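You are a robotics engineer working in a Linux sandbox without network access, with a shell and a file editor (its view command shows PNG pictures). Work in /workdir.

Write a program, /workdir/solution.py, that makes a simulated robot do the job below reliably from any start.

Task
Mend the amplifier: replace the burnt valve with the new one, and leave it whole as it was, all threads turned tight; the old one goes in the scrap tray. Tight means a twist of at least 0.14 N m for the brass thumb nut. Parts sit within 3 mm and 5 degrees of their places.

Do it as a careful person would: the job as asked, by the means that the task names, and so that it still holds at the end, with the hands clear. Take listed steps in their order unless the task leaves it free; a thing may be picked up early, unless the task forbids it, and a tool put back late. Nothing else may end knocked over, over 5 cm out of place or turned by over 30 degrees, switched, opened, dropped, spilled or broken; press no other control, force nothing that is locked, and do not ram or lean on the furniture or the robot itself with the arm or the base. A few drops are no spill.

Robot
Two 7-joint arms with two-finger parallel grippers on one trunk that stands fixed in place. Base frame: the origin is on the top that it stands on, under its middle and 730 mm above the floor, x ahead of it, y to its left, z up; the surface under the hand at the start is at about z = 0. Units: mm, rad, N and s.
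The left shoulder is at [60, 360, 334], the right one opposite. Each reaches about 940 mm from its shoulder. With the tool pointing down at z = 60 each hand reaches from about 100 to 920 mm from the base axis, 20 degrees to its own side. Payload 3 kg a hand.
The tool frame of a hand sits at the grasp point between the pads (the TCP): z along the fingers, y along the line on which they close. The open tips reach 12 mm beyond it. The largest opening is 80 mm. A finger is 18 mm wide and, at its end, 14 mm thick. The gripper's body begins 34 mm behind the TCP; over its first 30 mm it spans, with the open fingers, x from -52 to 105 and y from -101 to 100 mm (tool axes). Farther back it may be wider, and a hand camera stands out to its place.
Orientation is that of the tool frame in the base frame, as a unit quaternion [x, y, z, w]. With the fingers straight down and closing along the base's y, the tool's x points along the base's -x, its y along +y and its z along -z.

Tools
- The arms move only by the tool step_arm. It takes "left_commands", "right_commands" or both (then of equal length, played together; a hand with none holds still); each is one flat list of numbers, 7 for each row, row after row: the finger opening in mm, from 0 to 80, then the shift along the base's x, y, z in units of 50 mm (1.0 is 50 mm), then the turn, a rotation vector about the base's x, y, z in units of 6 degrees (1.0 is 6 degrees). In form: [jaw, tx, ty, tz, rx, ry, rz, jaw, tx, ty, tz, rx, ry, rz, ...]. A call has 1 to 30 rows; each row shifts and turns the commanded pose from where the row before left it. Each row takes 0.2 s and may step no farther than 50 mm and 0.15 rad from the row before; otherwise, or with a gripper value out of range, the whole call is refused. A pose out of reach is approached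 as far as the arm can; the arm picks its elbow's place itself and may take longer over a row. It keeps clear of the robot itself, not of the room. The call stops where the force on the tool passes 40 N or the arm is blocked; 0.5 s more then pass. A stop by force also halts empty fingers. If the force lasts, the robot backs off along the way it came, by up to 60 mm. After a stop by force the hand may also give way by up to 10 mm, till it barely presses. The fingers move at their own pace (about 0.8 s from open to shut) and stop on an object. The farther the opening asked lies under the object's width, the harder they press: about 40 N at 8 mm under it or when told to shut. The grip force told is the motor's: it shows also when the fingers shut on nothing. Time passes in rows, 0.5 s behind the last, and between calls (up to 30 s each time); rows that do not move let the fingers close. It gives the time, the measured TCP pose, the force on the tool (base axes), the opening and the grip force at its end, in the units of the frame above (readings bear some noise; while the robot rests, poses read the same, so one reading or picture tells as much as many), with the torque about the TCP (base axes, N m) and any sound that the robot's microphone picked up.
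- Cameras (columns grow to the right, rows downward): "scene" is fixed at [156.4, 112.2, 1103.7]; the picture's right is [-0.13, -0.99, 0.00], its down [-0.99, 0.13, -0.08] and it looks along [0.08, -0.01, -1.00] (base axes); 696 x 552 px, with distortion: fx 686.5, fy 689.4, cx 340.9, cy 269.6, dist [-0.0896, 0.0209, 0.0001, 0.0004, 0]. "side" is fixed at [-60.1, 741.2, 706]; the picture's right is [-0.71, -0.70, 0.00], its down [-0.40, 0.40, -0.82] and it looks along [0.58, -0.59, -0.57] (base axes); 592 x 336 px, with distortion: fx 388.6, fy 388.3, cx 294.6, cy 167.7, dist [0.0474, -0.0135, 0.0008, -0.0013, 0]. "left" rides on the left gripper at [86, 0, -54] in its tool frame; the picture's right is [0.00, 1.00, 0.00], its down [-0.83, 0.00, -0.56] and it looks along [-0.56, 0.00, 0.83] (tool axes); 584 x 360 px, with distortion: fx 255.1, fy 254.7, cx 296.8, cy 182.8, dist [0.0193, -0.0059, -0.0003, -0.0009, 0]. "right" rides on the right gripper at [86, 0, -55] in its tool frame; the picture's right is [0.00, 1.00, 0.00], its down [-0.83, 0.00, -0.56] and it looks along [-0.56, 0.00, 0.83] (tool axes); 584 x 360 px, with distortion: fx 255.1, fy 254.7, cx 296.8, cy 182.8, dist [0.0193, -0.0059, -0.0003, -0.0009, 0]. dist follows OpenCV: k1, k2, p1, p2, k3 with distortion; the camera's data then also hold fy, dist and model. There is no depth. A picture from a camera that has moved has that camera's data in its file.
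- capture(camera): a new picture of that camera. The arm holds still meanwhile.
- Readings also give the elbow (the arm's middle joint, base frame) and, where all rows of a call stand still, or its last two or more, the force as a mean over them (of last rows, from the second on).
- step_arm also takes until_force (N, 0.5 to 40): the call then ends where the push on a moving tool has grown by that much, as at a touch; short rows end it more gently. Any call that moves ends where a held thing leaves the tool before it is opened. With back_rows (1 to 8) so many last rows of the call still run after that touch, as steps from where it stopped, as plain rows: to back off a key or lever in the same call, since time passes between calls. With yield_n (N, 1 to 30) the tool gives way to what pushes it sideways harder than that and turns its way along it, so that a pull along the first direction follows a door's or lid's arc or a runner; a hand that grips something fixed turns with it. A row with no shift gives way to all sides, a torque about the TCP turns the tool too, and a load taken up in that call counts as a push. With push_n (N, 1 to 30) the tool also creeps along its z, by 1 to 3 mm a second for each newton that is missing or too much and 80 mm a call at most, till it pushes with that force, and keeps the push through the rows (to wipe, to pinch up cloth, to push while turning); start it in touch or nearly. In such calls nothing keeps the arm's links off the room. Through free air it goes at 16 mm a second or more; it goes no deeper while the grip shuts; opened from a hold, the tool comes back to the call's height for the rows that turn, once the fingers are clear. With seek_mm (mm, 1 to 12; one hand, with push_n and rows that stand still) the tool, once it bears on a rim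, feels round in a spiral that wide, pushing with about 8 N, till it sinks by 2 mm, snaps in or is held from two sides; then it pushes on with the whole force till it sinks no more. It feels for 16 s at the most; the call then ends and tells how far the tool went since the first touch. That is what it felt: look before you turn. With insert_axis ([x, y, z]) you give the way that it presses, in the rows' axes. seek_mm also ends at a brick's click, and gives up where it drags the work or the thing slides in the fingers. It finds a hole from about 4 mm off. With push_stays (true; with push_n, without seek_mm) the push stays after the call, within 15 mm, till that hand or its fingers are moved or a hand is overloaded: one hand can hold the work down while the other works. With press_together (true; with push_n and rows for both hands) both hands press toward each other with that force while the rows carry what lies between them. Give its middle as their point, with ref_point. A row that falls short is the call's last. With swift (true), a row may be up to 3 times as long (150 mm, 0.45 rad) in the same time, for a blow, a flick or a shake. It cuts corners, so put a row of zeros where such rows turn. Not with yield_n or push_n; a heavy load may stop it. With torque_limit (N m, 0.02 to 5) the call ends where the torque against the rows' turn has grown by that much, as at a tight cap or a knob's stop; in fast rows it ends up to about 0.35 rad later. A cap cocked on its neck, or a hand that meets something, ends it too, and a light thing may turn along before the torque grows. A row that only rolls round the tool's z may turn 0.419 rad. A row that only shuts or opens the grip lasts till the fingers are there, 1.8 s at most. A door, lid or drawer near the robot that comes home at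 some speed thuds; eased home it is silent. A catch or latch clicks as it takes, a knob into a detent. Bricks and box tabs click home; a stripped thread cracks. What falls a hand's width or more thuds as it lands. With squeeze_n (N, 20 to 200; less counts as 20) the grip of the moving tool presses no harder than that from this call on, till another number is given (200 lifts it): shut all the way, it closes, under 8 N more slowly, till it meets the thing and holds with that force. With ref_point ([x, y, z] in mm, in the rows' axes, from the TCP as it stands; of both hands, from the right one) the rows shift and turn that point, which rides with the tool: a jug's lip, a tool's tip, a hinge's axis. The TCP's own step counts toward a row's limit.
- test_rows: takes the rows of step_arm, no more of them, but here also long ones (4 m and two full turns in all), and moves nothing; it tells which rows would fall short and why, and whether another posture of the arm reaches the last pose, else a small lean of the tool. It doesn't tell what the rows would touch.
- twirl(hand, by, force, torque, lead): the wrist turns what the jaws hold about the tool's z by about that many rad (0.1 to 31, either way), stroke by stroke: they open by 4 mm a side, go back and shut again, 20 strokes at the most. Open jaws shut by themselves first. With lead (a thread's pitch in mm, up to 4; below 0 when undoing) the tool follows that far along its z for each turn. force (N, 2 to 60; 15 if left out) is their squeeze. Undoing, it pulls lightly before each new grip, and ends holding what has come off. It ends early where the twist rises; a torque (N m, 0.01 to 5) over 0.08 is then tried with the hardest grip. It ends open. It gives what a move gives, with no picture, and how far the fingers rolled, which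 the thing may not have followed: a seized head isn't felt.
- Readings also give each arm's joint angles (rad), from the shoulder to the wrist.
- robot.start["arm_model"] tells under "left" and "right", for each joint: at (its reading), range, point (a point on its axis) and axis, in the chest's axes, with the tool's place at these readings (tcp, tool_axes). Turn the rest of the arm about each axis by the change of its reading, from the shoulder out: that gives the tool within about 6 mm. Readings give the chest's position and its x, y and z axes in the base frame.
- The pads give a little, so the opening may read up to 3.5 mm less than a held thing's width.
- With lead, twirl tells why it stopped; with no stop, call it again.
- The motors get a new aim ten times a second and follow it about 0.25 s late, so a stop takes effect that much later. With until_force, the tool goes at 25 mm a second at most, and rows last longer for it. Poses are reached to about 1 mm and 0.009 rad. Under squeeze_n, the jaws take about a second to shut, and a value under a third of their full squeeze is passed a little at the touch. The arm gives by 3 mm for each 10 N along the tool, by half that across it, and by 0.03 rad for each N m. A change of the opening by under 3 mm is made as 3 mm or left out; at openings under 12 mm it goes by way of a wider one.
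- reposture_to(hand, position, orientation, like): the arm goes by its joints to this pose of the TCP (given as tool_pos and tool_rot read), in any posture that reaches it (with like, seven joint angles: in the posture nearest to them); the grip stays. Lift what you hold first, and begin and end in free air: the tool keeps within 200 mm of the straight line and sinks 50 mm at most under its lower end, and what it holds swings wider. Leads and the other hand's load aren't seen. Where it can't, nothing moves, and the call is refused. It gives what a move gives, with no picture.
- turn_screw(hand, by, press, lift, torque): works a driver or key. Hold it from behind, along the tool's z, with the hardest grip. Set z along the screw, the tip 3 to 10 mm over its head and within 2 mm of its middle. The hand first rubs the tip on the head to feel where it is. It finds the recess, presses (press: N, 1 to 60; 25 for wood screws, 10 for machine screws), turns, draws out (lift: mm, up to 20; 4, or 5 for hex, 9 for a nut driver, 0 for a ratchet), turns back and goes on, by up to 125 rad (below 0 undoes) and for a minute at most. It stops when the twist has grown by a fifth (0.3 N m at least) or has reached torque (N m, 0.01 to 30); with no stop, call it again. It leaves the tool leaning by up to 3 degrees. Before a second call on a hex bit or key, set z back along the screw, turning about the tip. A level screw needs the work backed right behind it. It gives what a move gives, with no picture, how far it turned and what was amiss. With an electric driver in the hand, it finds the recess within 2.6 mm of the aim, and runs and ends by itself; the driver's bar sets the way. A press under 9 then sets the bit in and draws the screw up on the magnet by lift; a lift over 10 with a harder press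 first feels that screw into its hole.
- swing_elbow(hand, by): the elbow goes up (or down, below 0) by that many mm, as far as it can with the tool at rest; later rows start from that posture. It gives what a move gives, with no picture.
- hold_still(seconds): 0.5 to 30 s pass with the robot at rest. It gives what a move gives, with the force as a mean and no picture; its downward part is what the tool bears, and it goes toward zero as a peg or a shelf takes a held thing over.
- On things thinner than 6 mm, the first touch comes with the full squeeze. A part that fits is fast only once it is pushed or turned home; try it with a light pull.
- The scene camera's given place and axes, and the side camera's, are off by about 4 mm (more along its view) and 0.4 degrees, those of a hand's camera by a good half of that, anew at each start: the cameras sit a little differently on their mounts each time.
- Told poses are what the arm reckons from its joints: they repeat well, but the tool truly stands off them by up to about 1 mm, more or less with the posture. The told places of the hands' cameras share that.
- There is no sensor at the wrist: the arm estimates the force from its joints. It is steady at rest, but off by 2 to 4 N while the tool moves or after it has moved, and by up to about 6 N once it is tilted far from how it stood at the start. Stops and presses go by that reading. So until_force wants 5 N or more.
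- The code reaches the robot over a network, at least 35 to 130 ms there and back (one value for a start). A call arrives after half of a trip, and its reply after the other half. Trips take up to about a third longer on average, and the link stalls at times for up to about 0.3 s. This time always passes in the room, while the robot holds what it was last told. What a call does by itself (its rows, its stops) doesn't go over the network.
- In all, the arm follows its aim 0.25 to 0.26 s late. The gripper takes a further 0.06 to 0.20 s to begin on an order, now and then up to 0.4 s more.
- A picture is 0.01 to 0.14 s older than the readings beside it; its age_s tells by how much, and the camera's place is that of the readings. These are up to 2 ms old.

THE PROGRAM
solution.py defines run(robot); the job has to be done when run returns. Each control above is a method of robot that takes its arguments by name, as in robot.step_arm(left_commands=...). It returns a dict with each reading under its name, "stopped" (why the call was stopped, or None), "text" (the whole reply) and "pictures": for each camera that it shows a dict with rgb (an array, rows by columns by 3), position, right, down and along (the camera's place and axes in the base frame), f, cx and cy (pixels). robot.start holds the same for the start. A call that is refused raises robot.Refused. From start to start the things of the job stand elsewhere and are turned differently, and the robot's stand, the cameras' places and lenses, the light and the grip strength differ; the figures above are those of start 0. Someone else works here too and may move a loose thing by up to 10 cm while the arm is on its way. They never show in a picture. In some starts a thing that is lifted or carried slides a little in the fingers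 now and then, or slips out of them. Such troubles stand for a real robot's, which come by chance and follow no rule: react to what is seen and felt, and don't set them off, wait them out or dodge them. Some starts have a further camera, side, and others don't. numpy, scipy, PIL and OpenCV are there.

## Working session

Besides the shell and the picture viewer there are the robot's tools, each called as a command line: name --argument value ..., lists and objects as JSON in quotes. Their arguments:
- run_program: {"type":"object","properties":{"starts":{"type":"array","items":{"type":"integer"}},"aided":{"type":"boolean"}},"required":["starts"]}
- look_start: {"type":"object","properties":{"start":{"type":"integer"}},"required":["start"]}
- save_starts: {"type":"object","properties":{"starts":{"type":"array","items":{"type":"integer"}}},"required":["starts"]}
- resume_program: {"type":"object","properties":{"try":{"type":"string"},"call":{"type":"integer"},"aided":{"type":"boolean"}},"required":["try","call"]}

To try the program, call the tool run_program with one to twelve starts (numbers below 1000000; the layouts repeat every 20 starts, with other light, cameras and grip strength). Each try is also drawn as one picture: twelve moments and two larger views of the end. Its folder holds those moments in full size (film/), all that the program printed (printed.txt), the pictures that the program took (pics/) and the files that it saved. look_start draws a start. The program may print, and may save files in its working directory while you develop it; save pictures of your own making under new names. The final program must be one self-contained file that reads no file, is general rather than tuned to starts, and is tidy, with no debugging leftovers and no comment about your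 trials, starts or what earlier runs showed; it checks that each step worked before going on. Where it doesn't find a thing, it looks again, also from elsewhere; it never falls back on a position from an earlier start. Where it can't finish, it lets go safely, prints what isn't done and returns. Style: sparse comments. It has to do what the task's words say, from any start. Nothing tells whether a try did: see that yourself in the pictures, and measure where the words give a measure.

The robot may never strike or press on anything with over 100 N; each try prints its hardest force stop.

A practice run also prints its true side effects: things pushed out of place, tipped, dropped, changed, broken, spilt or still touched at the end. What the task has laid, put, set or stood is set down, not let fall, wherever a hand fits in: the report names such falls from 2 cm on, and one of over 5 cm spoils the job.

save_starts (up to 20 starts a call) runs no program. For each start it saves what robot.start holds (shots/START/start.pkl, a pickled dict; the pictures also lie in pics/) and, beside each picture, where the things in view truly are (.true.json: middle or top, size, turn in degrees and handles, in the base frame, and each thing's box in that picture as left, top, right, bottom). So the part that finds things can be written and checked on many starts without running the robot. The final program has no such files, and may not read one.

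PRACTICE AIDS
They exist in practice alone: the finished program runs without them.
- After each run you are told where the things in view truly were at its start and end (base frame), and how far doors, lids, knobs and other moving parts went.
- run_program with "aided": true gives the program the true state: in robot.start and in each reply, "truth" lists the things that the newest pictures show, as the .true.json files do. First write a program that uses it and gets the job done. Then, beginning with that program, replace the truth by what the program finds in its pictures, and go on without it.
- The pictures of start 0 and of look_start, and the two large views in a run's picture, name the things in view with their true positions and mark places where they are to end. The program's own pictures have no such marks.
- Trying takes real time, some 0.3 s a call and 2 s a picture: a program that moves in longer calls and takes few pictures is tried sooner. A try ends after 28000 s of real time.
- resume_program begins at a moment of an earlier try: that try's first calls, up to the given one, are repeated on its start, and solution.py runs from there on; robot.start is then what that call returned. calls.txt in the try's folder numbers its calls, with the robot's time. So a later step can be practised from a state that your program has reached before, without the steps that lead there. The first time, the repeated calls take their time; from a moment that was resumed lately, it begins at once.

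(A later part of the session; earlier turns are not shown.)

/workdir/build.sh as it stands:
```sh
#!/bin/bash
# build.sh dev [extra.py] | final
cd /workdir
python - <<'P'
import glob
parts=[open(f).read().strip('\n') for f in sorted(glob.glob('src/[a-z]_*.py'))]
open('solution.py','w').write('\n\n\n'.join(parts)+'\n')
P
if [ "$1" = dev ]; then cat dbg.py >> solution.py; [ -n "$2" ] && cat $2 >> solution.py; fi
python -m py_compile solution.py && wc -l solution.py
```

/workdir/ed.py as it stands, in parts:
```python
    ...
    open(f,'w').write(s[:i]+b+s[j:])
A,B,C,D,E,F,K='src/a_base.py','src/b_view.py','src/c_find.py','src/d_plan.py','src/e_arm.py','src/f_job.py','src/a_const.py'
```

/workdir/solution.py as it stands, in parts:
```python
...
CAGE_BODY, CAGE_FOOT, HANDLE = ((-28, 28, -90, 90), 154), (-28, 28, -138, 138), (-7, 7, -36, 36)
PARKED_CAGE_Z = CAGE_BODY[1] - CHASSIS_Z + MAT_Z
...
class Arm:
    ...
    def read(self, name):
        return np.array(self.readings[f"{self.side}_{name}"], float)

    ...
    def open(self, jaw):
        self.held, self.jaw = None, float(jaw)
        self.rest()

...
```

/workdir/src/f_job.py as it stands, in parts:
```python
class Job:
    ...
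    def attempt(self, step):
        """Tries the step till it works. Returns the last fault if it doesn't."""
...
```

```bash
cd /workdir && sed -n 830,1200p solution.py
```

```text
        return arm

    # Finding things

    def survey(self):
        views = []
        for arm, y in ((self.left, 330), (self.right, -120)):
            self.arm, fits = arm, []
            for yaw in (0, 15, -15):
                view = arm.look_down(np.array([400, y, 470]), yaw, 50)
                fits.append(camera_offset(view))
                if fits[-1][1] > 0.8:
                    break
            arm.offset = arm.offset + max(fits, key=lambda fit: fit[1])[0]
            arm.balance = arm.balance * white_balance(arm.view())
            views.append(arm.look_down(np.array([400, y, 470]) + next(self.asides)))
        self.ground = ground = Ground(views)
        self.amp = need(ground.amplifier(), "the amplifier")
        self.tray = need(ground.tray(), "the scrap tray")
        self.block = need(ground.block(), "the wooden block")
        self.leaflet, self.wall = ground.leaflet(self.amp), ground.far_edge()

    def roomy(self, eye):
        """The nearest place for the camera at which the wrist is clear of the trunk and the wall."""
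        return np.array([np.clip(eye[0], 320, self.wall - 235), *eye[1:]])

    def look_at_amplifier(self, arm, caged):
        for shift, height in ((0, 430), (-30, 380), (20, 480)):
            view = arm.look_down(place(self.amp, (40 + shift, shift, height)), self.amp[2])
            pose = fit_chassis(view, self.amp, caged)
            if pose is None:
                pose = Ground([view]).amplifier()
                pose = None if pose is None else fit_chassis(view, pose, caged)
            if pose is not None:
                break
        self.amp = need(pose, "the amplifier")
        return view

    def solids(self):
        """What stands on the mat while the amplifier is open, as (pose, box, top)."""
        solids = [(self.amp, box, top) for box, top in FITTINGS + STUDS_AND_NUTS + [(CHASSIS, CHASSIS_Z)]]
        solids += [(self.block, BLOCK, BLOCK_Z - 1), (self.tray, TRAY, TRAY_Z), (self.wall * X, WALL, 2000)] + self.leaflet
        return solids + [solid for part in self.placed.values() for solid in part]

    def free_spot(self, box, near, yaw):
        """The pose nearest to near at which such a box stands on the bare mat."""
        ground = self.ground
        spots = ground.points[ground.fitting(ground.mat & (gaps(self.solids(), ground.points) > 0), box, yaw, 11)]
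        check(len(spots), "the mat has no free place")
        return at(spots[np.argmin(np.linalg.norm(spots - at(near, 0), axis=1))], yaw)

    # The thumb nuts. end is 1 for the left one, which the right arm works, and -1 for the right one.

    def over_nut(self, end, swing=35):
        return pointing(self.amp[2] + 180 - end * (90 - swing), 36)

    def look_at_end(self, end):
        """Looks at this end of the chassis. Returns the arm, its view and the pose of the amplifier in it."""
        arm = self.use(self.right if end > 0 else self.left)
        for _ in range(2):
            arm.travel(place(self.amp, (0, end * STUD_Y, 230)), self.over_nut(end), 32)
            view = arm.view()
            pose = fit_chassis(view, self.amp, True)
            if pose is not None:
                return arm, view, pose
            self.look_at_amplifier(arm, True)
        raise Trouble("the amplifier wasn't found")

    def close_in_on_nut(self, arm, end, nut):
        """Brings the open fingers around the nut whose top is at about this place. Returns its true place."""
        for height, reach in ((45, 8), (22, 5)):
            arm.fly(nut + height * Z, self.over_nut(end))
            nut = need(find_nut(arm.view(), nut, reach), "the nut")
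        arm.fly(nut + 20 * Z, self.over_nut(end))
        arm.approach(nut + 3.5 * Z, self.over_nut(end))
        return nut

    def feel_nut(self, arm, end, nut):
        """The height of the TCP with the shut fingertips on the nut."""
        axes = self.over_nut(end)
        tips = at(nut - axes @ (-9, 0, 12), nut[2] + 15)
        arm.move(at(arm.aim, tips[2] + 10), axes)
        arm.jaw = 0.0
        arm.move(tips + 10 * Z)
        arm.rest(2, squeeze_n=25)
        arm.touch(tips[2], above=8)
        arm.shift(-0.7 * Z)
        height = arm.tcp[2]
        arm.move(tips + 10 * Z)
        arm.open(32)
        arm.fly(at(nut, tips[2] + 10), axes)
        return height

    def grip_nut(self, arm, p, force):
        """Grips the nut on its stud. That draws the hand over its middle, and p is corrected by as much."""
        before, across = arm.tcp, arm.axes[:, 1]
        check(abs(arm.grip(force) - NUT_WIDTH) < 3, "the fingers missed the nut")
        p += 0.8 * across * ((arm.tcp - before) @ across)

    def stroke(self, arm, end, p, sense, **options):
        """Turns the nut by the little that the cage leaves room for; sense 1 undoes it."""
        first, last = (20, 50) if sense * end > 0 else (50, 20)
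        arm.move(p, self.over_nut(end, first))
        self.grip_nut(arm, p, 60 if sense > 0 else 40)
        stopped = arm.move(p, self.over_nut(end, last), swing=4, **options)
        arm.open(32)
        return stopped

    def spin(self, arm, end, p, sense, cycles):
        """Spins a loose nut by wiping it with each finger in turn."""
        axes = self.over_nut(end, 25)
        across, middle = axes[:, 1], p - 2 * unit(axes[:, 2] * [1, 1, 0])
        along = sense * np.cross(Z, across)
        arm.move(p, axes)
        arm.open(24)
        cycle = [middle + 7 * a * along + 3.7 * b * across for a, b in ((-1, -1), (1, -1), (1, 1), (-1, 1))]
        arm.follow([(corner, axes) for corner in [middle - 7 * along] + cycle * cycles + [middle - 7 * along, p]])

    def comes_up(self, arm, p):
        self.grip_nut(arm, p, 25)
        height = arm.tcp[2]
        arm.shift(3 * Z)
        free = arm.tcp[2] - height > 2
        if not free:
            arm.shift(-3 * Z)
        return free

    def lay_nut_down(self, arm, end):
        spot = place(self.amp, (31.5, end * 131, NUT_TOP - 3))
        arm.move(at(arm.aim, 102), step=10)
        arm.move(at(spot, 102), self.over_nut(end), step=15)
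        arm.touch(CHASSIS_Z + NUT_GRIP)
        self.nuts[end] = spot
        arm.open(28)
        arm.shift(40 * Z)

    def take_off_nut(self, end):
        arm, view, amp = self.look_at_end(end)
        self.put_down = lambda arm: self.lay_nut_down(arm, end)
        nut = find_nut(view, place(amp, (0, end * STUD_Y, NUT_TOP)), 5)
        if nut is None and end in self.nuts:
            return
        nut = self.close_in_on_nut(arm, end, need(nut, "the nut"))
        p = nut + 3.5 * Z
        if end not in self.seats:
            self.studs[end] = (nut - at(amp, 0)) @ rz(amp[2])
            self.seats[end] = self.feel_nut(arm, end, nut)
            arm.approach(p, self.over_nut(end))
        for batch in range(16):
            for _ in range(2 * (batch % 8 == 0)):
                self.stroke(arm, end, p, 1)
            self.spin(arm, end, p, 1, 6)
            p[2] = min(p[2] + 0.9, NUT_TOP + 7.5)
            if batch > 2 and self.comes_up(arm, p):
                self.nuts[end], arm.held = nut, arm.opening
                return self.lay_nut_down(arm, end)
            arm.open(32)
        raise Trouble("the nut doesn't come off")

    def put_on_nut(self, end):
        arm, view, amp = self.look_at_end(end)
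        self.put_down = lambda arm: self.lay_nut_down(arm, end)
        stud = place(amp, self.studs[end])
        if find_nut(view, stud + 3 * Z, 3) is None:
            arm.jaw = 28.0
            nut = need(find_nut(view, self.nuts[end], 40), "the nut")
            self.nuts[end] = self.close_in_on_nut(arm, end, nut)
            check(arm.take(25, NUT_WIDTH), "the fingers missed the nut")
            self.start_nut(arm, end, stud)
        else:
            self.close_in_on_nut(arm, end, stud + 3 * Z)
        self.run_nut_down(arm, end, stud)

    def start_nut(self, arm, end, stud):
        hang = arm.tcp[2] - self.nuts[end][2]
        arm.move(at(arm.aim, 102), step=10)
        for _ in range(3):
            arm.fly(at(stud, 102), self.over_nut(end))
            nut = need(find_nut(arm.view(), arm.tcp - hang * Z, 6), "the nut")
            arm.move(at(arm.tcp + stud - nut, 100), self.over_nut(end))
            if arm.touch(82 + hang, above=11) < 85 + hang or arm.seek(4, 3) < 85 + hang:
                break
        else:
            raise Trouble("the nut doesn't go on its stud")
        p = at(stud, 84.5)
        for _ in range(5):
            arm.held = None
            arm.move(at(arm.aim, arm.tcp[2] - 1.5), self.over_nut(end, 35 - 15 * end), swing=4)
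            if not self.comes_up(arm, p):
                return arm.open(32)
            arm.shift(-3 * Z)
            arm.open(32)
            arm.move(at(stud, 86), self.over_nut(end, 35 + 15 * end))
            arm.grip(25)
        raise Trouble("the nut's thread doesn't catch")

    def tighten(self, arm, end, p):
        """Tells whether the nut has borne the twist that was asked in three strokes."""
        borne = 0
        for _ in range(10):
            borne += self.stroke(arm, end, p, -1, torque_limit=TIGHT)
            if borne == 3:
                return True
        return False

    def run_nut_down(self, arm, end, stud):
        p, rise = at(stud, NUT_TOP + 3.5), 5.0
        self.grip_nut(arm, p, 25)
        arm.open(32)
        for _ in range(6):
            for _ in range(int(rise) + 2):
                self.spin(arm, end, p + np.clip(rise - 1, 0, 4) * Z, -1, 6)
                rise -= 0.9
            arm.open(32)
            for _ in range(2):
                self.stroke(arm, end, p, -1)
            rise = self.feel_nut(arm, end, at(p, NUT_TOP)) - self.seats[end]
            arm.approach(p, self.over_nut(end))
            if rise < 0.9 and self.tighten(arm, end, p):
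                break
        else:
            raise Trouble("the nut doesn't get tight")
        arm.move(axes=self.over_nut(end))
        arm.shift(40 * Z)

    # The cage

    def set_cage_down(self, arm):
        axes = pointing(self.cage[2] - 90)
        arm.move(at(arm.aim, CLEAR_Z), step=15)
        arm.fly((self.cage[0], self.amp[1] - 40, CLEAR_Z), axes, step=25)
        arm.fly(at(self.cage, MAT_Z + CAGE_GRIP + 40), axes, step=25)
        arm.touch(MAT_Z + CAGE_GRIP)
        arm.open(40)
        self.placed["cage"] = [(self.cage, CAGE_BODY[0], PARKED_CAGE_Z),
                                  (self.cage, HANDLE, CAGE_GRIP + 14), (self.cage, CAGE_FOOT, MAT_Z + 3)]
        arm.shift(50 * Z)

    def take_off_cage(self):
        if "cage" in self.placed:
            return
        arm = self.use(self.left)
        self.look_at_amplifier(arm, True)
        self.cage = self.free_spot(CAGE_FOOT, (245, -165), self.amp[2])
        axes = pointing(self.amp[2] - 90)
        for aside in (0, -12, 12):
            handle = place(self.amp, (aside, 0, CHASSIS_Z + CAGE_GRIP))
            arm.travel(handle + 48 * Z, axes, 48, 0 if aside else CLEAR_Z)
            if arm.touch(handle[2], above=48, below=0) > handle[2] + 3:
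                arm.shift(4 * Z)
            if arm.aim[2] < handle[2] + 27 and arm.take(60, 12):
                break
            arm.open(48)
            arm.move(handle + 48 * Z)
        else:
            raise Trouble("the fingers missed the cage")
        arm.move(at(self.amp, arm.aim[2]), step=4, until_force=8)
        check(not arm.shift(20 * Z, step=5, until_force=16), "the cage doesn't come off")
        self.put_down = self.set_cage_down
        self.set_cage_down(arm)

    def close_in_on_cage(self, arm):
        for height in (150, 50):
            above = place(self.cage, (0, height / 4, MAT_Z + CAGE_GRIP + height))
            arm.travel(above, pointing(self.cage[2] - 90), 60, 0 if height < 100 else CLEAR_Z)
            seen = fit_cage(arm.view(), self.cage)
            if seen is None:
                view = arm.look_down(self.roomy(at(self.cage, 440) + next(self.asides)), target=at(self.cage, 100))
                self.cage = need(find_cage(view, self.cage, 150), "the cage")
                raise Trouble("the cage has moved")
            if apart(seen, self.cage) > 6 or abs(seen[2] - self.cage[2]) > 3:
                self.cage = seen

    def put_on_cage(self):
        arm, earlier = self.use(self.left), self.amp
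        self.look_at_amplifier(arm, False)
        # The two hands' cameras differ a little. Along the cage that cancels out; across it, take their mean.
        middle = np.clip((earlier - self.amp)[:2] @ rz(self.amp[2])[:2, 0] / 2, -2, 2)
        self.close_in_on_cage(arm)
        handle, axes = at(self.cage, MAT_Z + CAGE_GRIP), pointing(self.cage[2] - 90)
        arm.jaw = 40.0
        arm.fly(handle + 25 * Z, axes)
        arm.approach(handle, axes)
        check(arm.take(60, 12), "the fingers missed the cage")
        self.put_down = self.set_cage_down
        seat, axes = place(self.amp, (middle, 0, CHASSIS_Z + CAGE_GRIP)), pointing(self.amp[2] - 90)
        arm.move(handle + 40 * Z, step=15)
        arm.fly((handle[0], self.amp[1] - 40, CLEAR_Z), axes, step=25)
        arm.fly(at(seat, CLEAR_Z), axes, step=25)
        check(not arm.move(seat + 28 * Z, axes, step=10, until_force=10), "the cage doesn't go over the valves")
        for across, along, twist in (0 * X, 2.5 * X, -2.5 * X, 0.8 * Z, -0.8 * Z, 5 * Y, -5 * Y, 1.6 * Z, -1.6 * Z):
            arm.move(place(self.amp, (middle + across, along, seat[2] + 28)), rz(twist) @ axes, step=8)
            height = arm.touch(seat[2], above=28)
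            if height < seat[2] + 7 or arm.seek(5, 4) < height - 9:
                arm.open(40)
                return arm.shift(50 * Z)
        raise Trouble("the cage doesn't go on its studs")

    # The shield and the burnt valve

    def reach_into_socket(self, arm, jaw, z):
        self.look_at_amplifier(arm, False)
        p, axes = place(self.amp, (0, SOCKET_Y, z)), pointing(self.amp[2] + 90)
        arm.travel(at(p, 158), axes, jaw)
        arm.approach(p, axes)

    def set_shield_down(self, arm):
        arm.move(at(arm.aim, CARRY_Z), step=20)
        arm.travel(at(self.shield, MAT_Z + SHIELD_GRIP + 30), pointing(self.shield[2]), height=CARRY_Z)
        arm.touch(MAT_Z + SHIELD_GRIP)
        arm.open(56)
        arm.shift(50 * Z)

    def pull_shield(self, arm):
        """Pulls the shield loose from the socket. Tells whether it was there."""
        self.reach_into_socket(arm, 56, CHASSIS_Z + SHIELD_GRIP)
        if not arm.take(30, 39.5):
            check(arm.opening < 33, "the fingers missed the shield")
            arm.open(56)
            return False
        self.put_down = self.set_shield_down
        arm.shift(15 * Z, step=5)
        return True

    def take_off_shield(self):
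        arm = self.use(self.right)
        if self.shield is None:
            self.shield = self.free_spot(SHIELD, place(self.amp, (48, -185, 0)), self.amp[2] + 90)
            self.placed["shield"] = [(self.shield, SHIELD, MAT_Z + 76)]
        if self.pull_shield(arm):
            self.set_shield_down(arm)

    def floor_under(self, points):
        return np.where(beyond(self.amp, CHASSIS, points) < 0, CHASSIS_Z, MAT_Z)

    def shield_on_end(self, views, near, reach):
        """The shield as a rod if it stands on either end, turned the way that suits the hand; or None."""
        for floor, rise in ((MAT_Z, 90), (CHASSIS_Z, 90), (MAT_Z, -90)):
            top = at(near, floor + 76)
            top = agreed([find_shield(view, top, reach) if rise > 0 else find_mouth(view, top) for view in views])
            if top is not None and self.floor_under(top) == floor and clearance(self.solids(), at(top, floor + 20)) > 12:
                rods = [Rod(top - 38 * Z, yaw, rise, 48) for yaw in range(0, 360, 15)]
                return min(rods, key=lambda rod: self.strain(self.right, rod, ON_END[rise]))
        return None

    def fallen_shield(self, views, near, reach):
        """The lying shield as a rod. Its foot is taken to point to self.shield, where it last stood."""
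        span = np.linspace(-reach, reach, 31)
        points = at(near, 30) + grid(span, span)
        fits = [fit for floor in (MAT_Z, CHASSIS_Z)
                for fit in fit_can(views, points[self.floor_under(points) == floor] + floor * Z, self.solids(), floor)]
        check(any(fit[0] > 0.5 for fit in fits), "the shield wasn't found")
        _, middle, yaw, rise = max(fits, key=lambda fit: fit[0])
        backward = (rise if abs(rise) > 25 else (middle - self.shield) @ rz(yaw)[:, 0]) < 0
        return Rod(middle, yaw + 180, -rise, 48) if backward else Rod(middle, yaw, rise, 48)

    def look_for_shield(self, arm):
        middle = at(self.shield, 40)
        if arm.wound(0.4):
            arm.unwind()
        for reach, height in ((150, 390), (45, 350)):
            eye = self.roomy(at(middle, height) + 30 * X + next(self.asides))
            views = [arm.look_down(eye + side * Y, target=middle) for side in (-70, 70)]
            shield = self.shield_on_end(views, middle, 0.8 * reach) or self.fallen_shield(views, middle, reach)
            middle = shield.middle
            if shield.stands:
                break
        return shield

    def stand_shield_up(self, arm):
        """Finds the shield anew and stands it on the mat, if need be after laying it where that can be done."""
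```

```bash
cd /workdir && sed -n 1200,1550p solution.py
```

```text
        """Finds the shield anew and stands it on the mat, if need be after laying it where that can be done."""
        points = self.ground.points[::14, ::14].reshape(-1, 3)
        spots = [at(p, yaw) for p in points if apart(p, self.tray) < 220
                 for yaw in range(0, 360, 45) if self.has_room(at(p, yaw))]
        standing = [(apart(spot, self.tray) / 100, standing_shield(spot, 54)) for spot in spots
                    if self.strain(arm, standing_shield(at(spot, self.amp[2] + 90), 70), FROM_ABOVE) < 8]
        lying = cheapest([Rod(at(spot, MAT_Z + 20), spot[2], 0, 54) for spot in spots],
                         lambda rod: min(self.strain(arm, rod, RAISING[0]), 20), len(spots))
        for _ in range(6):
            shield = self.look_for_shield(self.use(arm))
            if shield.stands and self.floor_under(shield.middle) == MAT_Z:
                self.shield = at(shield.middle, 0)
                return
            plan = self.plan_carry(shield, RAISING, standing, 110) or self.plan_carry(shield, EXTRICATING, lying, 110)
            carrier, grasp, end = need(plan, "a way to take the shield")
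            p, axes = shield.grasp(*grasp)
            self.use(carrier).travel(p + 50 * Z, axes, shield.jaw)
            carrier.approach(p, axes)
            self.put_down = lambda arm: self.put_back(arm, p, axes)
            check(carrier.take(30, 39.5), "the fingers missed the shield")
            carrier.shift(110 * Z, step=15)
            self.set_rod_down(carrier, *end.grasp(*grasp[:4]))
            self.shield = at(end.middle - 38 * end.frame[:, 0], 0)

    def take_shield(self, arm):
        poses = [at(self.shield, self.amp[2] + 90 + aside) for aside in range(-180, 180, 15)]
        ways = cheapest(poses, lambda pose: self.strain(arm, standing_shield(pose, 56), FROM_ABOVE)
                        + abs(pose[2] - self.amp[2] - 90) / 45, 1)
        check(ways, "there's no room to take the shield")
        self.shield = ways[0][1]
        axes = pointing(self.shield[2])
        for height in (110, 40):
            top = at(self.shield, MAT_Z + 76)
            arm.travel(top + height * Z, axes, 56, 0 if height < 100 else CLEAR_Z)
            seen = need(find_shield(arm.view(), top, 10), "the shield")
            check(apart(seen, top) < 12, "the shield has moved")
            if apart(seen, top) > 4:
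                self.shield = at(seen, self.shield[2])
        arm.fly(at(self.shield, MAT_Z + 96), axes)
        arm.approach(at(self.shield, MAT_Z + SHIELD_GRIP), axes)
        self.put_down = self.set_shield_down
        check(arm.take(30, 39.5), "the fingers missed the shield")

    def put_on_shield(self):
        arm, axes = self.use(self.right), pointing(self.amp[2] + 90)
        lost_over_valve = apart(arm.tcp, place(self.amp, SOCKET_Y * Y)) < 25
        if not (lost_over_valve and self.pull_shield(arm)):
            if not self.placed.pop("shield", None):
                self.stand_shield_up(arm)
            self.look_at_amplifier(arm, False)
            self.take_shield(arm)
        seat = place(self.amp, (0, SOCKET_Y, CHASSIS_Z + SHIELD_GRIP))
        arm.travel(at(seat, 220), axes, height=CARRY_Z)
        for _ in range(3):
            check(arm.touch(seat[2], above=100) < seat[2] + 35, "the shield doesn't go over the valve")
            if arm.press_home(18, seat[2] + 4):
                arm.open(56)
                return arm.shift(50 * Z)
            arm.move(at(seat, arm.aim[2] + 12), axes)
        raise Trouble("the shield doesn't snap home")

    def scrap_burnt_valve(self):
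        arm = self.use(self.right)
        self.reach_into_socket(arm, 44, 114)
        if arm.take(30, 27):
            self.put_down = self.lay_in_tray
            arm.shift(20 * Z, step=3)
            self.lay_in_tray(arm)
        else:
            arm.open(44)
        view = arm.look_down(self.roomy(at(self.tray, 340) + next(self.asides)))
        self.tray = need(Ground([view]).tray(), "the scrap tray")
        check(holds_valve(view, self.tray), "the burnt valve isn't in the scrap tray")

    def lay_in_tray(self, arm):
        axes, load = pointing(-70, 58), block_of((-19, 19), (-19, 19), (-20, 68), 90)
        for _ in range(4):
            arm.travel(at(self.tray, 225) + 130 * rz(-70)[:, 0], pointing(-70, CAMERA_LEAN), height=CARRY_Z)
            self.tray = need(Ground([arm.view().hide(load)]).tray(), "the scrap tray")
            p = at(self.tray, 55) + 14 * rz(-70)[:, 0]
            arm.fly(p + 110 * Z, axes, step=30)
            arm.fly(p + 45 * Z, axes, step=20)
            if shows_tray(arm.view().hide(load), self.tray):
                arm.touch(p[2], above=30, below=12)
                arm.open(50)
                return arm.shift(60 * Z)
        raise Trouble("the scrap tray wasn't found")

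    # The new valve

    def look_for_valve(self, arm):
        if arm.wound(0.6):
            arm.unwind()
        for eye in ((400, 200, 470), (330, 100, 430), (450, 300, 470), (350, -100, 470)):
            view = arm.look_down(np.array(eye) + self.amp[1] * Y)
            self.valve = find_valve(view, view.eye, 400, self.tray)
            if self.valve is not None:
                break
        need(self.valve, "the new valve")
        view = arm.look_down(self.roomy(at(self.valve, 300)))
        self.valve = need(find_valve(view, self.valve, 120, self.tray), "the new valve")

    def strain(self, arm, rod, grasp):
        """How awkward this grasp of the rod is; inf where there's no room for it."""
        p, axes = rod.grasp(*grasp)
        lean, roll = np.abs(np.degrees(np.arcsin(np.clip(axes[2, :2], -1, 1))))
        along, depth = grasp[2:4]
        own, other = (apart(p - 210 * axes[:, 2], arm.shoulder * [1, side, 1]) for side in (1, -1))
        turned = abs(arm.heading(p, axes) - bearing(p - arm.shoulder))
        if not (270 < own < 795 and other > 255 and turned < 150 and rod.fits_palm(p, axes)):
            return np.inf
        room = hand_room(self.solids(), p, axes, rod.jaw)
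        cramped = max(0, 335 - own) / 10 + max(0, own - 740) / 30 + max(0, 300 - other) / 15 + 3 * max(0, 4 - room)
        return lean / 20 + roll / 8 + abs(along) / 8 + (depth - 5) ** 2 / 10 + cramped + turned / 150 if room > 0 else np.inf

    def can_upright(self, valve):
        forearm = place(valve, [(100, -85, 235)])
        return (abs(wrap(valve[2] + 10)) < 65 and clearance(self.leaflet, forearm) > 58
                and self.strain(self.left, lying_valve(valve), UPRIGHTING) < 6)

    def has_room(self, spot):
        outline = place(spot, block_of((-52, 52), (-32, 32), (MAT_Z, MAT_Z)))
        return clearance(self.solids(), outline) > 0 and self.ground.covers(outline)

    def good_spots(self):
        """Poses around the block in which the valve can be stood up, even if it rolls a little, as (cost, rod)."""
        points = grid(np.arange(-130, 60, 20), np.arange(-30, 150, 20)).reshape(-1, 3)
        best = place(self.block, (10, 95, 0))
        spots = [at(p, yaw) for p in place(self.block, points) for yaw in (0, -30, 30, -60)]
        return [(apart(spot, best) / 80 + abs(spot[2]) / 40, lying_valve(spot)) for spot in spots
                if self.has_room(spot) and all(self.can_upright(spot + error) for error in ((5, -7, -5), (-5, -7, 5)))]

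    def plan_carry(self, rod, grasps, ends, lift=0):
        """An arm, its grasp of the rod, and to which of the ends, given as (cost, rod), it can carry that; or None."""
        self.park(self.left)
        self.park(self.right)

        def grasp_cost(way):
            arm, grasp = way
            return self.strain(arm, rod, grasp) + 1.5 * sum(old[:2] == (arm, grasp[0]) for old in self.carries)

        def end_cost(arm, grasp, cost, end):
            return cost + self.strain(arm, end, grasp[:4]) / 2 + sum(old[2].is_near(end) for old in self.carries)

        plans = [(first + second, arm, grasp, end)
                 for first, (arm, grasp) in cheapest(list(itertools.product((self.left, self.right), grasps)), grasp_cost, 40)
                 for second, (_, end) in cheapest(ends, lambda end: end_cost(arm, grasp, *end), 21)[::5]]
        for _, arm, grasp, end in sorted(plans, key=lambda plan: plan[0]):
            start, (p, axes) = rod.grasp(*grasp), end.grasp(*grasp[:4])
            lifted = start[0] + lift * Z, start[1]
            if arm.reaches(arm.route(arm.pose, start, CLEAR_Z) + [lifted] + self.low_route(arm, lifted, (p - 10 * Z, axes))):
                self.carries.append((arm, grasp[0], end))
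                return arm, grasp, end
        return None

    def low_route(self, arm, start, end):
        """The lowest route on which a lying valve and the hand pass everything."""
        solids = self.solids()
        for height in range(70, 220, 20):
            corners = arm.route(start, end, height)
            if all(hand_room(solids, p, axes, 27) > 12 and clearance(solids, ring(55, -30, 16)[:, 0] + p) > 0
                   for p, axes in between(start, corners, 20, 10) if p[2] > height - 1):
                break
        return corners

    def set_rod_down(self, arm, p, axes):
        for corner in self.low_route(arm, arm.pose, (p + 24 * Z, axes)):
            arm.fly(*corner, step=30)
        arm.touch(p[2])
        arm.open(arm.opening + 17)
        arm.shift(60 * Z)

    def put_back(self, arm, p, axes):
        arm.move(at(arm.aim, max(arm.aim[2], 125)), step=15)
        self.set_rod_down(arm, p, axes)

    def grasp_valve(self, arm, grasp):
        for height in (100, 35):
            p, axes = lying_valve(self.valve).grasp(*grasp)
            arm.travel(p + height * Z, axes, 44, 0 if height < 100 else CLEAR_Z)
            view = arm.view()
            seen = find_valve(view, self.valve, 10)
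            if seen is None or apart(seen, self.valve) > 10 or abs(wrap(seen[2] - self.valve[2])) > 14:
                check(shows_valve(view, self.valve), "the new valve has moved")
            elif grasp == UPRIGHTING or arm is self.right:
                self.valve = seen
        pose = lying_valve(self.valve).grasp(*grasp)
        arm.approach(*pose)
        self.put_down = lambda arm: self.put_back(arm, *pose)
        check(arm.take(30, 26.5 if grasp[2] > 0 else 29.5), "the fingers missed the new valve")

    def check_upright(self, arm):
        foot = arm.tcp + 10 * rz(-75)[:, 0] - 41.5 * Z
        seen = find_base(arm.view(), foot, X, Z)
        check(seen is not None and np.linalg.norm(seen - foot) < 7, "the new valve has slid in the fingers")

    def stand_valve_up(self, arm):
        view = arm.look_down(at(self.block, 300))
        hole = need(find_hole(view, at(self.block, BLOCK_Z)), "the block's hole")
        self.block = at(hole, self.block[2])
        for _ in range(3):
            self.look_for_valve(self.use(self.left))
            if self.can_upright(self.valve):
                break
            plan = self.plan_carry(lying_valve(self.valve), CARRYING, self.good_spots())
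            carrier, grasp, end = need(plan, "a way to take the new valve")
            self.grasp_valve(self.use(carrier), grasp)
            self.set_rod_down(carrier, *end.grasp(*grasp[:4]))
        else:
            raise Trouble("the new valve doesn't lie well")
        if arm.wound(0.2):
            arm.unwind()
        self.grasp_valve(arm, UPRIGHTING)
        arm.shift(70 * Z, step=15)
        axes = pointing(-75, -47)
        p = at(hole, 64.3) - 3.5 * rz(-75)[:, 0]
        arm.fly(at(hole, 125), pointing(-35), step=30)
        arm.fly(at(p, 115), axes)
        self.check_upright(arm)
        entered = arm.touch(p[2], above=35, below=8) < p[2] + 6 or arm.seek(5, 6) < p[2] + 6
        check(entered, "the new valve doesn't go into the block")
        self.check_upright(arm)
        arm.open(50)
        arm.shift(-50 * axes[:, 2])
        arm.shift(60 * Z)

    def look_at_block(self, arm, yaw, height=0):
        """Whether the valve stands in the block, and the bearing of its stripe if that shows from this side."""
        foot = at(self.block, BLOCK_Z)
        arm.travel(at(foot, 125) - 20 * rz(yaw)[:, 0], pointing(yaw), 60, height)
        view = arm.view()
        seen = find_base(view, foot, X)
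        return seen is not None, find_stripe(view, foot if seen is None else seen)

    def look_for_stripe(self, arm):
        misses = 0
        for yaw in (0, -70, -140, 70, 140, -35, -105, 35, 105):
            stands, stripe = self.look_at_block(arm, yaw, 0 if yaw else CLEAR_Z)
            misses = 0 if stands else misses + 1
            check(misses < 3, "the new valve doesn't stand in the block")
            if stripe is not None and abs(wrap(stripe - 180 - yaw)) > 25:
                _, stripe = self.look_at_block(arm, np.clip(wrap(stripe - 180), -145, 145))
            if stripe is not None:
                return stripe
        raise Trouble("the new valve's stripe wasn't found")

    def plug_valve_in(self, arm):
        if arm.wound(0.6):
            arm.unwind()
        self.look_at_amplifier(arm, False)
        stripe = self.look_for_stripe(arm)
        yaw = min((wrap(stripe - 180 + aside) for aside in (-40, 40)), key=abs)
        arm.travel(at(self.block, 115), pointing(yaw), 44, 0)
        arm.approach(at(self.block, BLOCK_Z + VALVE_GRIP), pointing(yaw))
        self.put_down = lambda arm: self.stand_in_block(arm, yaw)
        check(arm.take(45, 26.5), "the fingers missed the new valve")
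        arm.shift(25 * Z, step=8)
        socket = place(self.amp, (0, SOCKET_Y, 64))
        arm.travel(at(socket, 190), pointing(wrap(yaw + self.amp[2] + 180 - stripe)), height=CARRY_Z - 20)
        for _ in range(3):
            view = arm.view()
            seen = find_socket(view, socket)
            foot = need(find_base(view, arm.tcp - VALVE_GRIP * Z, Z), "the new valve")
            error = wrap(self.amp[2] + 180 - need(find_stripe(view, foot), "the new valve's stripe"))
            error -= np.clip(error, -4, 4) / 2
            p = (socket if seen is None else seen) - rz(error) @ (foot - arm.tcp)
            arm.fly(at(p, 165), rz(error) @ arm.axes)
            arm.touch(114, above=40)
            if arm.press_home(30, 123.5):
                self.placed["valve"] = [(at(socket, 0), (0, 0, BASE_RADIUS), 130)]
                arm.open(40)
                return arm.shift(60 * Z)
            arm.shift(20 * Z, step=4)
            arm.fly(at(socket, 190), arm.aim_axes)
        raise Trouble("the new valve doesn't go into its socket")

    def fit_new_valve(self):
        arm = self.use(self.left)
        if self.valve is None or not self.look_at_block(arm, 0, CLEAR_Z)[0]:
            self.stand_valve_up(arm)
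        self.plug_valve_in(arm)

    def stand_in_block(self, arm, yaw):
        arm.travel(at(self.block, BLOCK_Z + VALVE_GRIP + 45), pointing(yaw), height=CARRY_Z - 20)
        arm.touch(BLOCK_Z + VALVE_GRIP, above=45)
        arm.seek(5, 4)
        arm.open(44)
        arm.shift(60 * Z)

    # The order of work

    def recover(self, cramped):
        """Sets down what the hand holds and draws the hand back; a cramped arm then takes a new posture."""
        arm, clear = self.arm, False
        if arm.held and self.put_down:
            with contextlib.suppress(Trouble):
                self.put_down(arm)
                clear = True
        if not clear:
            with contextlib.suppress(Trouble):
                if arm.held:
                    arm.touch(MAT_Z + 20, above=500)
                arm.open(np.clip(arm.opening + 8, 32, 80))
                arm.shift(60 * Z)
        if cramped:
            with contextlib.suppress(Trouble):
                arm.unwind()

    def steps(self):
        return [("look over the bench", self.survey),
                ("take off the left nut", lambda: self.take_off_nut(1)),
                ("take off the right nut", lambda: self.take_off_nut(-1)),
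                ("take off the cage", self.take_off_cage),
                ("take off the shield", self.take_off_shield),
                ("put the burnt valve in the scrap tray", self.scrap_burnt_valve),
                ("plug the new valve in", self.fit_new_valve),
                ("put on the shield", self.put_on_shield),
                ("put on the cage", self.put_on_cage),
                ("screw on the right nut", lambda: self.put_on_nut(-1)),
                ("screw on the left nut", lambda: self.put_on_nut(1))]

    def attempt(self, step):
        """Tries the step till it works. Returns the last fault if it doesn't."""
        patience = 8
        while patience > 0:
            self.put_down = None
            try:
                step()
                return None
            except (Trouble, ValueError) as trouble:
                fault = trouble
                patience -= 3 if isinstance(trouble, Knock) else 1
                self.recover(isinstance(trouble, OutOfReach))
        return fault


def run(robot):
    job = Job(robot)
    steps = job.steps()
    for index, (_, step) in enumerate(steps):
        fault = job.attempt(step)
        if fault:
            print(f"Stopped because {fault}. Not done:", "; ".join(name for name, _ in steps[index:]))
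            break
    for arm in (job.arm, job.left, job.right):
        with contextlib.suppress(Trouble):
            job.park(arm)
```

```bash
cd /workdir && cp solution.py final_069.py && cp -r src src_069 && python - <<'P'
p='src/f_job.py'
s=open(p).read()
old='''        self.placed["cage"] = [(self.cage, CAGE_BODY[0], PARKED_CAGE_Z),
                                  (self.cage, HANDLE'''
new='''        self.placed["cage"] = [(self.cage, CAGE_BODY[0], PARKED_CAGE_Z),
                               (self.cage, HANDLE'''
assert s.count(old)==1
s=s.replace(old,new)
old='''    def attempt(self, step):
        """Tries the step till it works. Returns the last fault if it doesn't."""'''
new='''    def attempt(self, name, step):
        """Tries the step till it works. Returns the last fault if it doesn't."""'''
assert s.count(old)==1
s=s.replace(old,new)
old='''                fault = trouble
                patience'''
new='''                fault = trouble
                print(f"Setback in trying to {name}: {fault}.")
                patience'''
assert s.count(old)==1
s=s.replace(old,new)
old='''    for index, (_, step) in enumerate(steps):
        fault = job.attempt(step)'''
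new='''    for index, step in enumerate(steps):
        fault = job.attempt(*step)'''
assert s.count(old)==1
s=s.replace(old,new)
open(p,'w').write(s)
P
./build.sh final && diff final_069.py solution.py; grep -n "attempt" dbg.py
```

```text
1547 solution.py
1065c1065
<                                   (self.cage, HANDLE, CAGE_GRIP + 14), (self.cage, CAGE_FOOT, MAT_Z + 3)]
---
>                                (self.cage, HANDLE, CAGE_GRIP + 14), (self.cage, CAGE_FOOT, MAT_Z + 3)]
1521c1521
<     def attempt(self, step):
---
>     def attempt(self, name, step):
1530a1531
>                 print(f"Setback in trying to {name}: {fault}.")
1539,1540c1540,1541
<     for index, (_, step) in enumerate(steps):
<         fault = job.attempt(step)
---
>     for index, step in enumerate(steps):
>         fault = job.attempt(*step)
90:    _attempt = Job.attempt
111:        return _attempt(self, step)
112:    Job.attempt = _at
```

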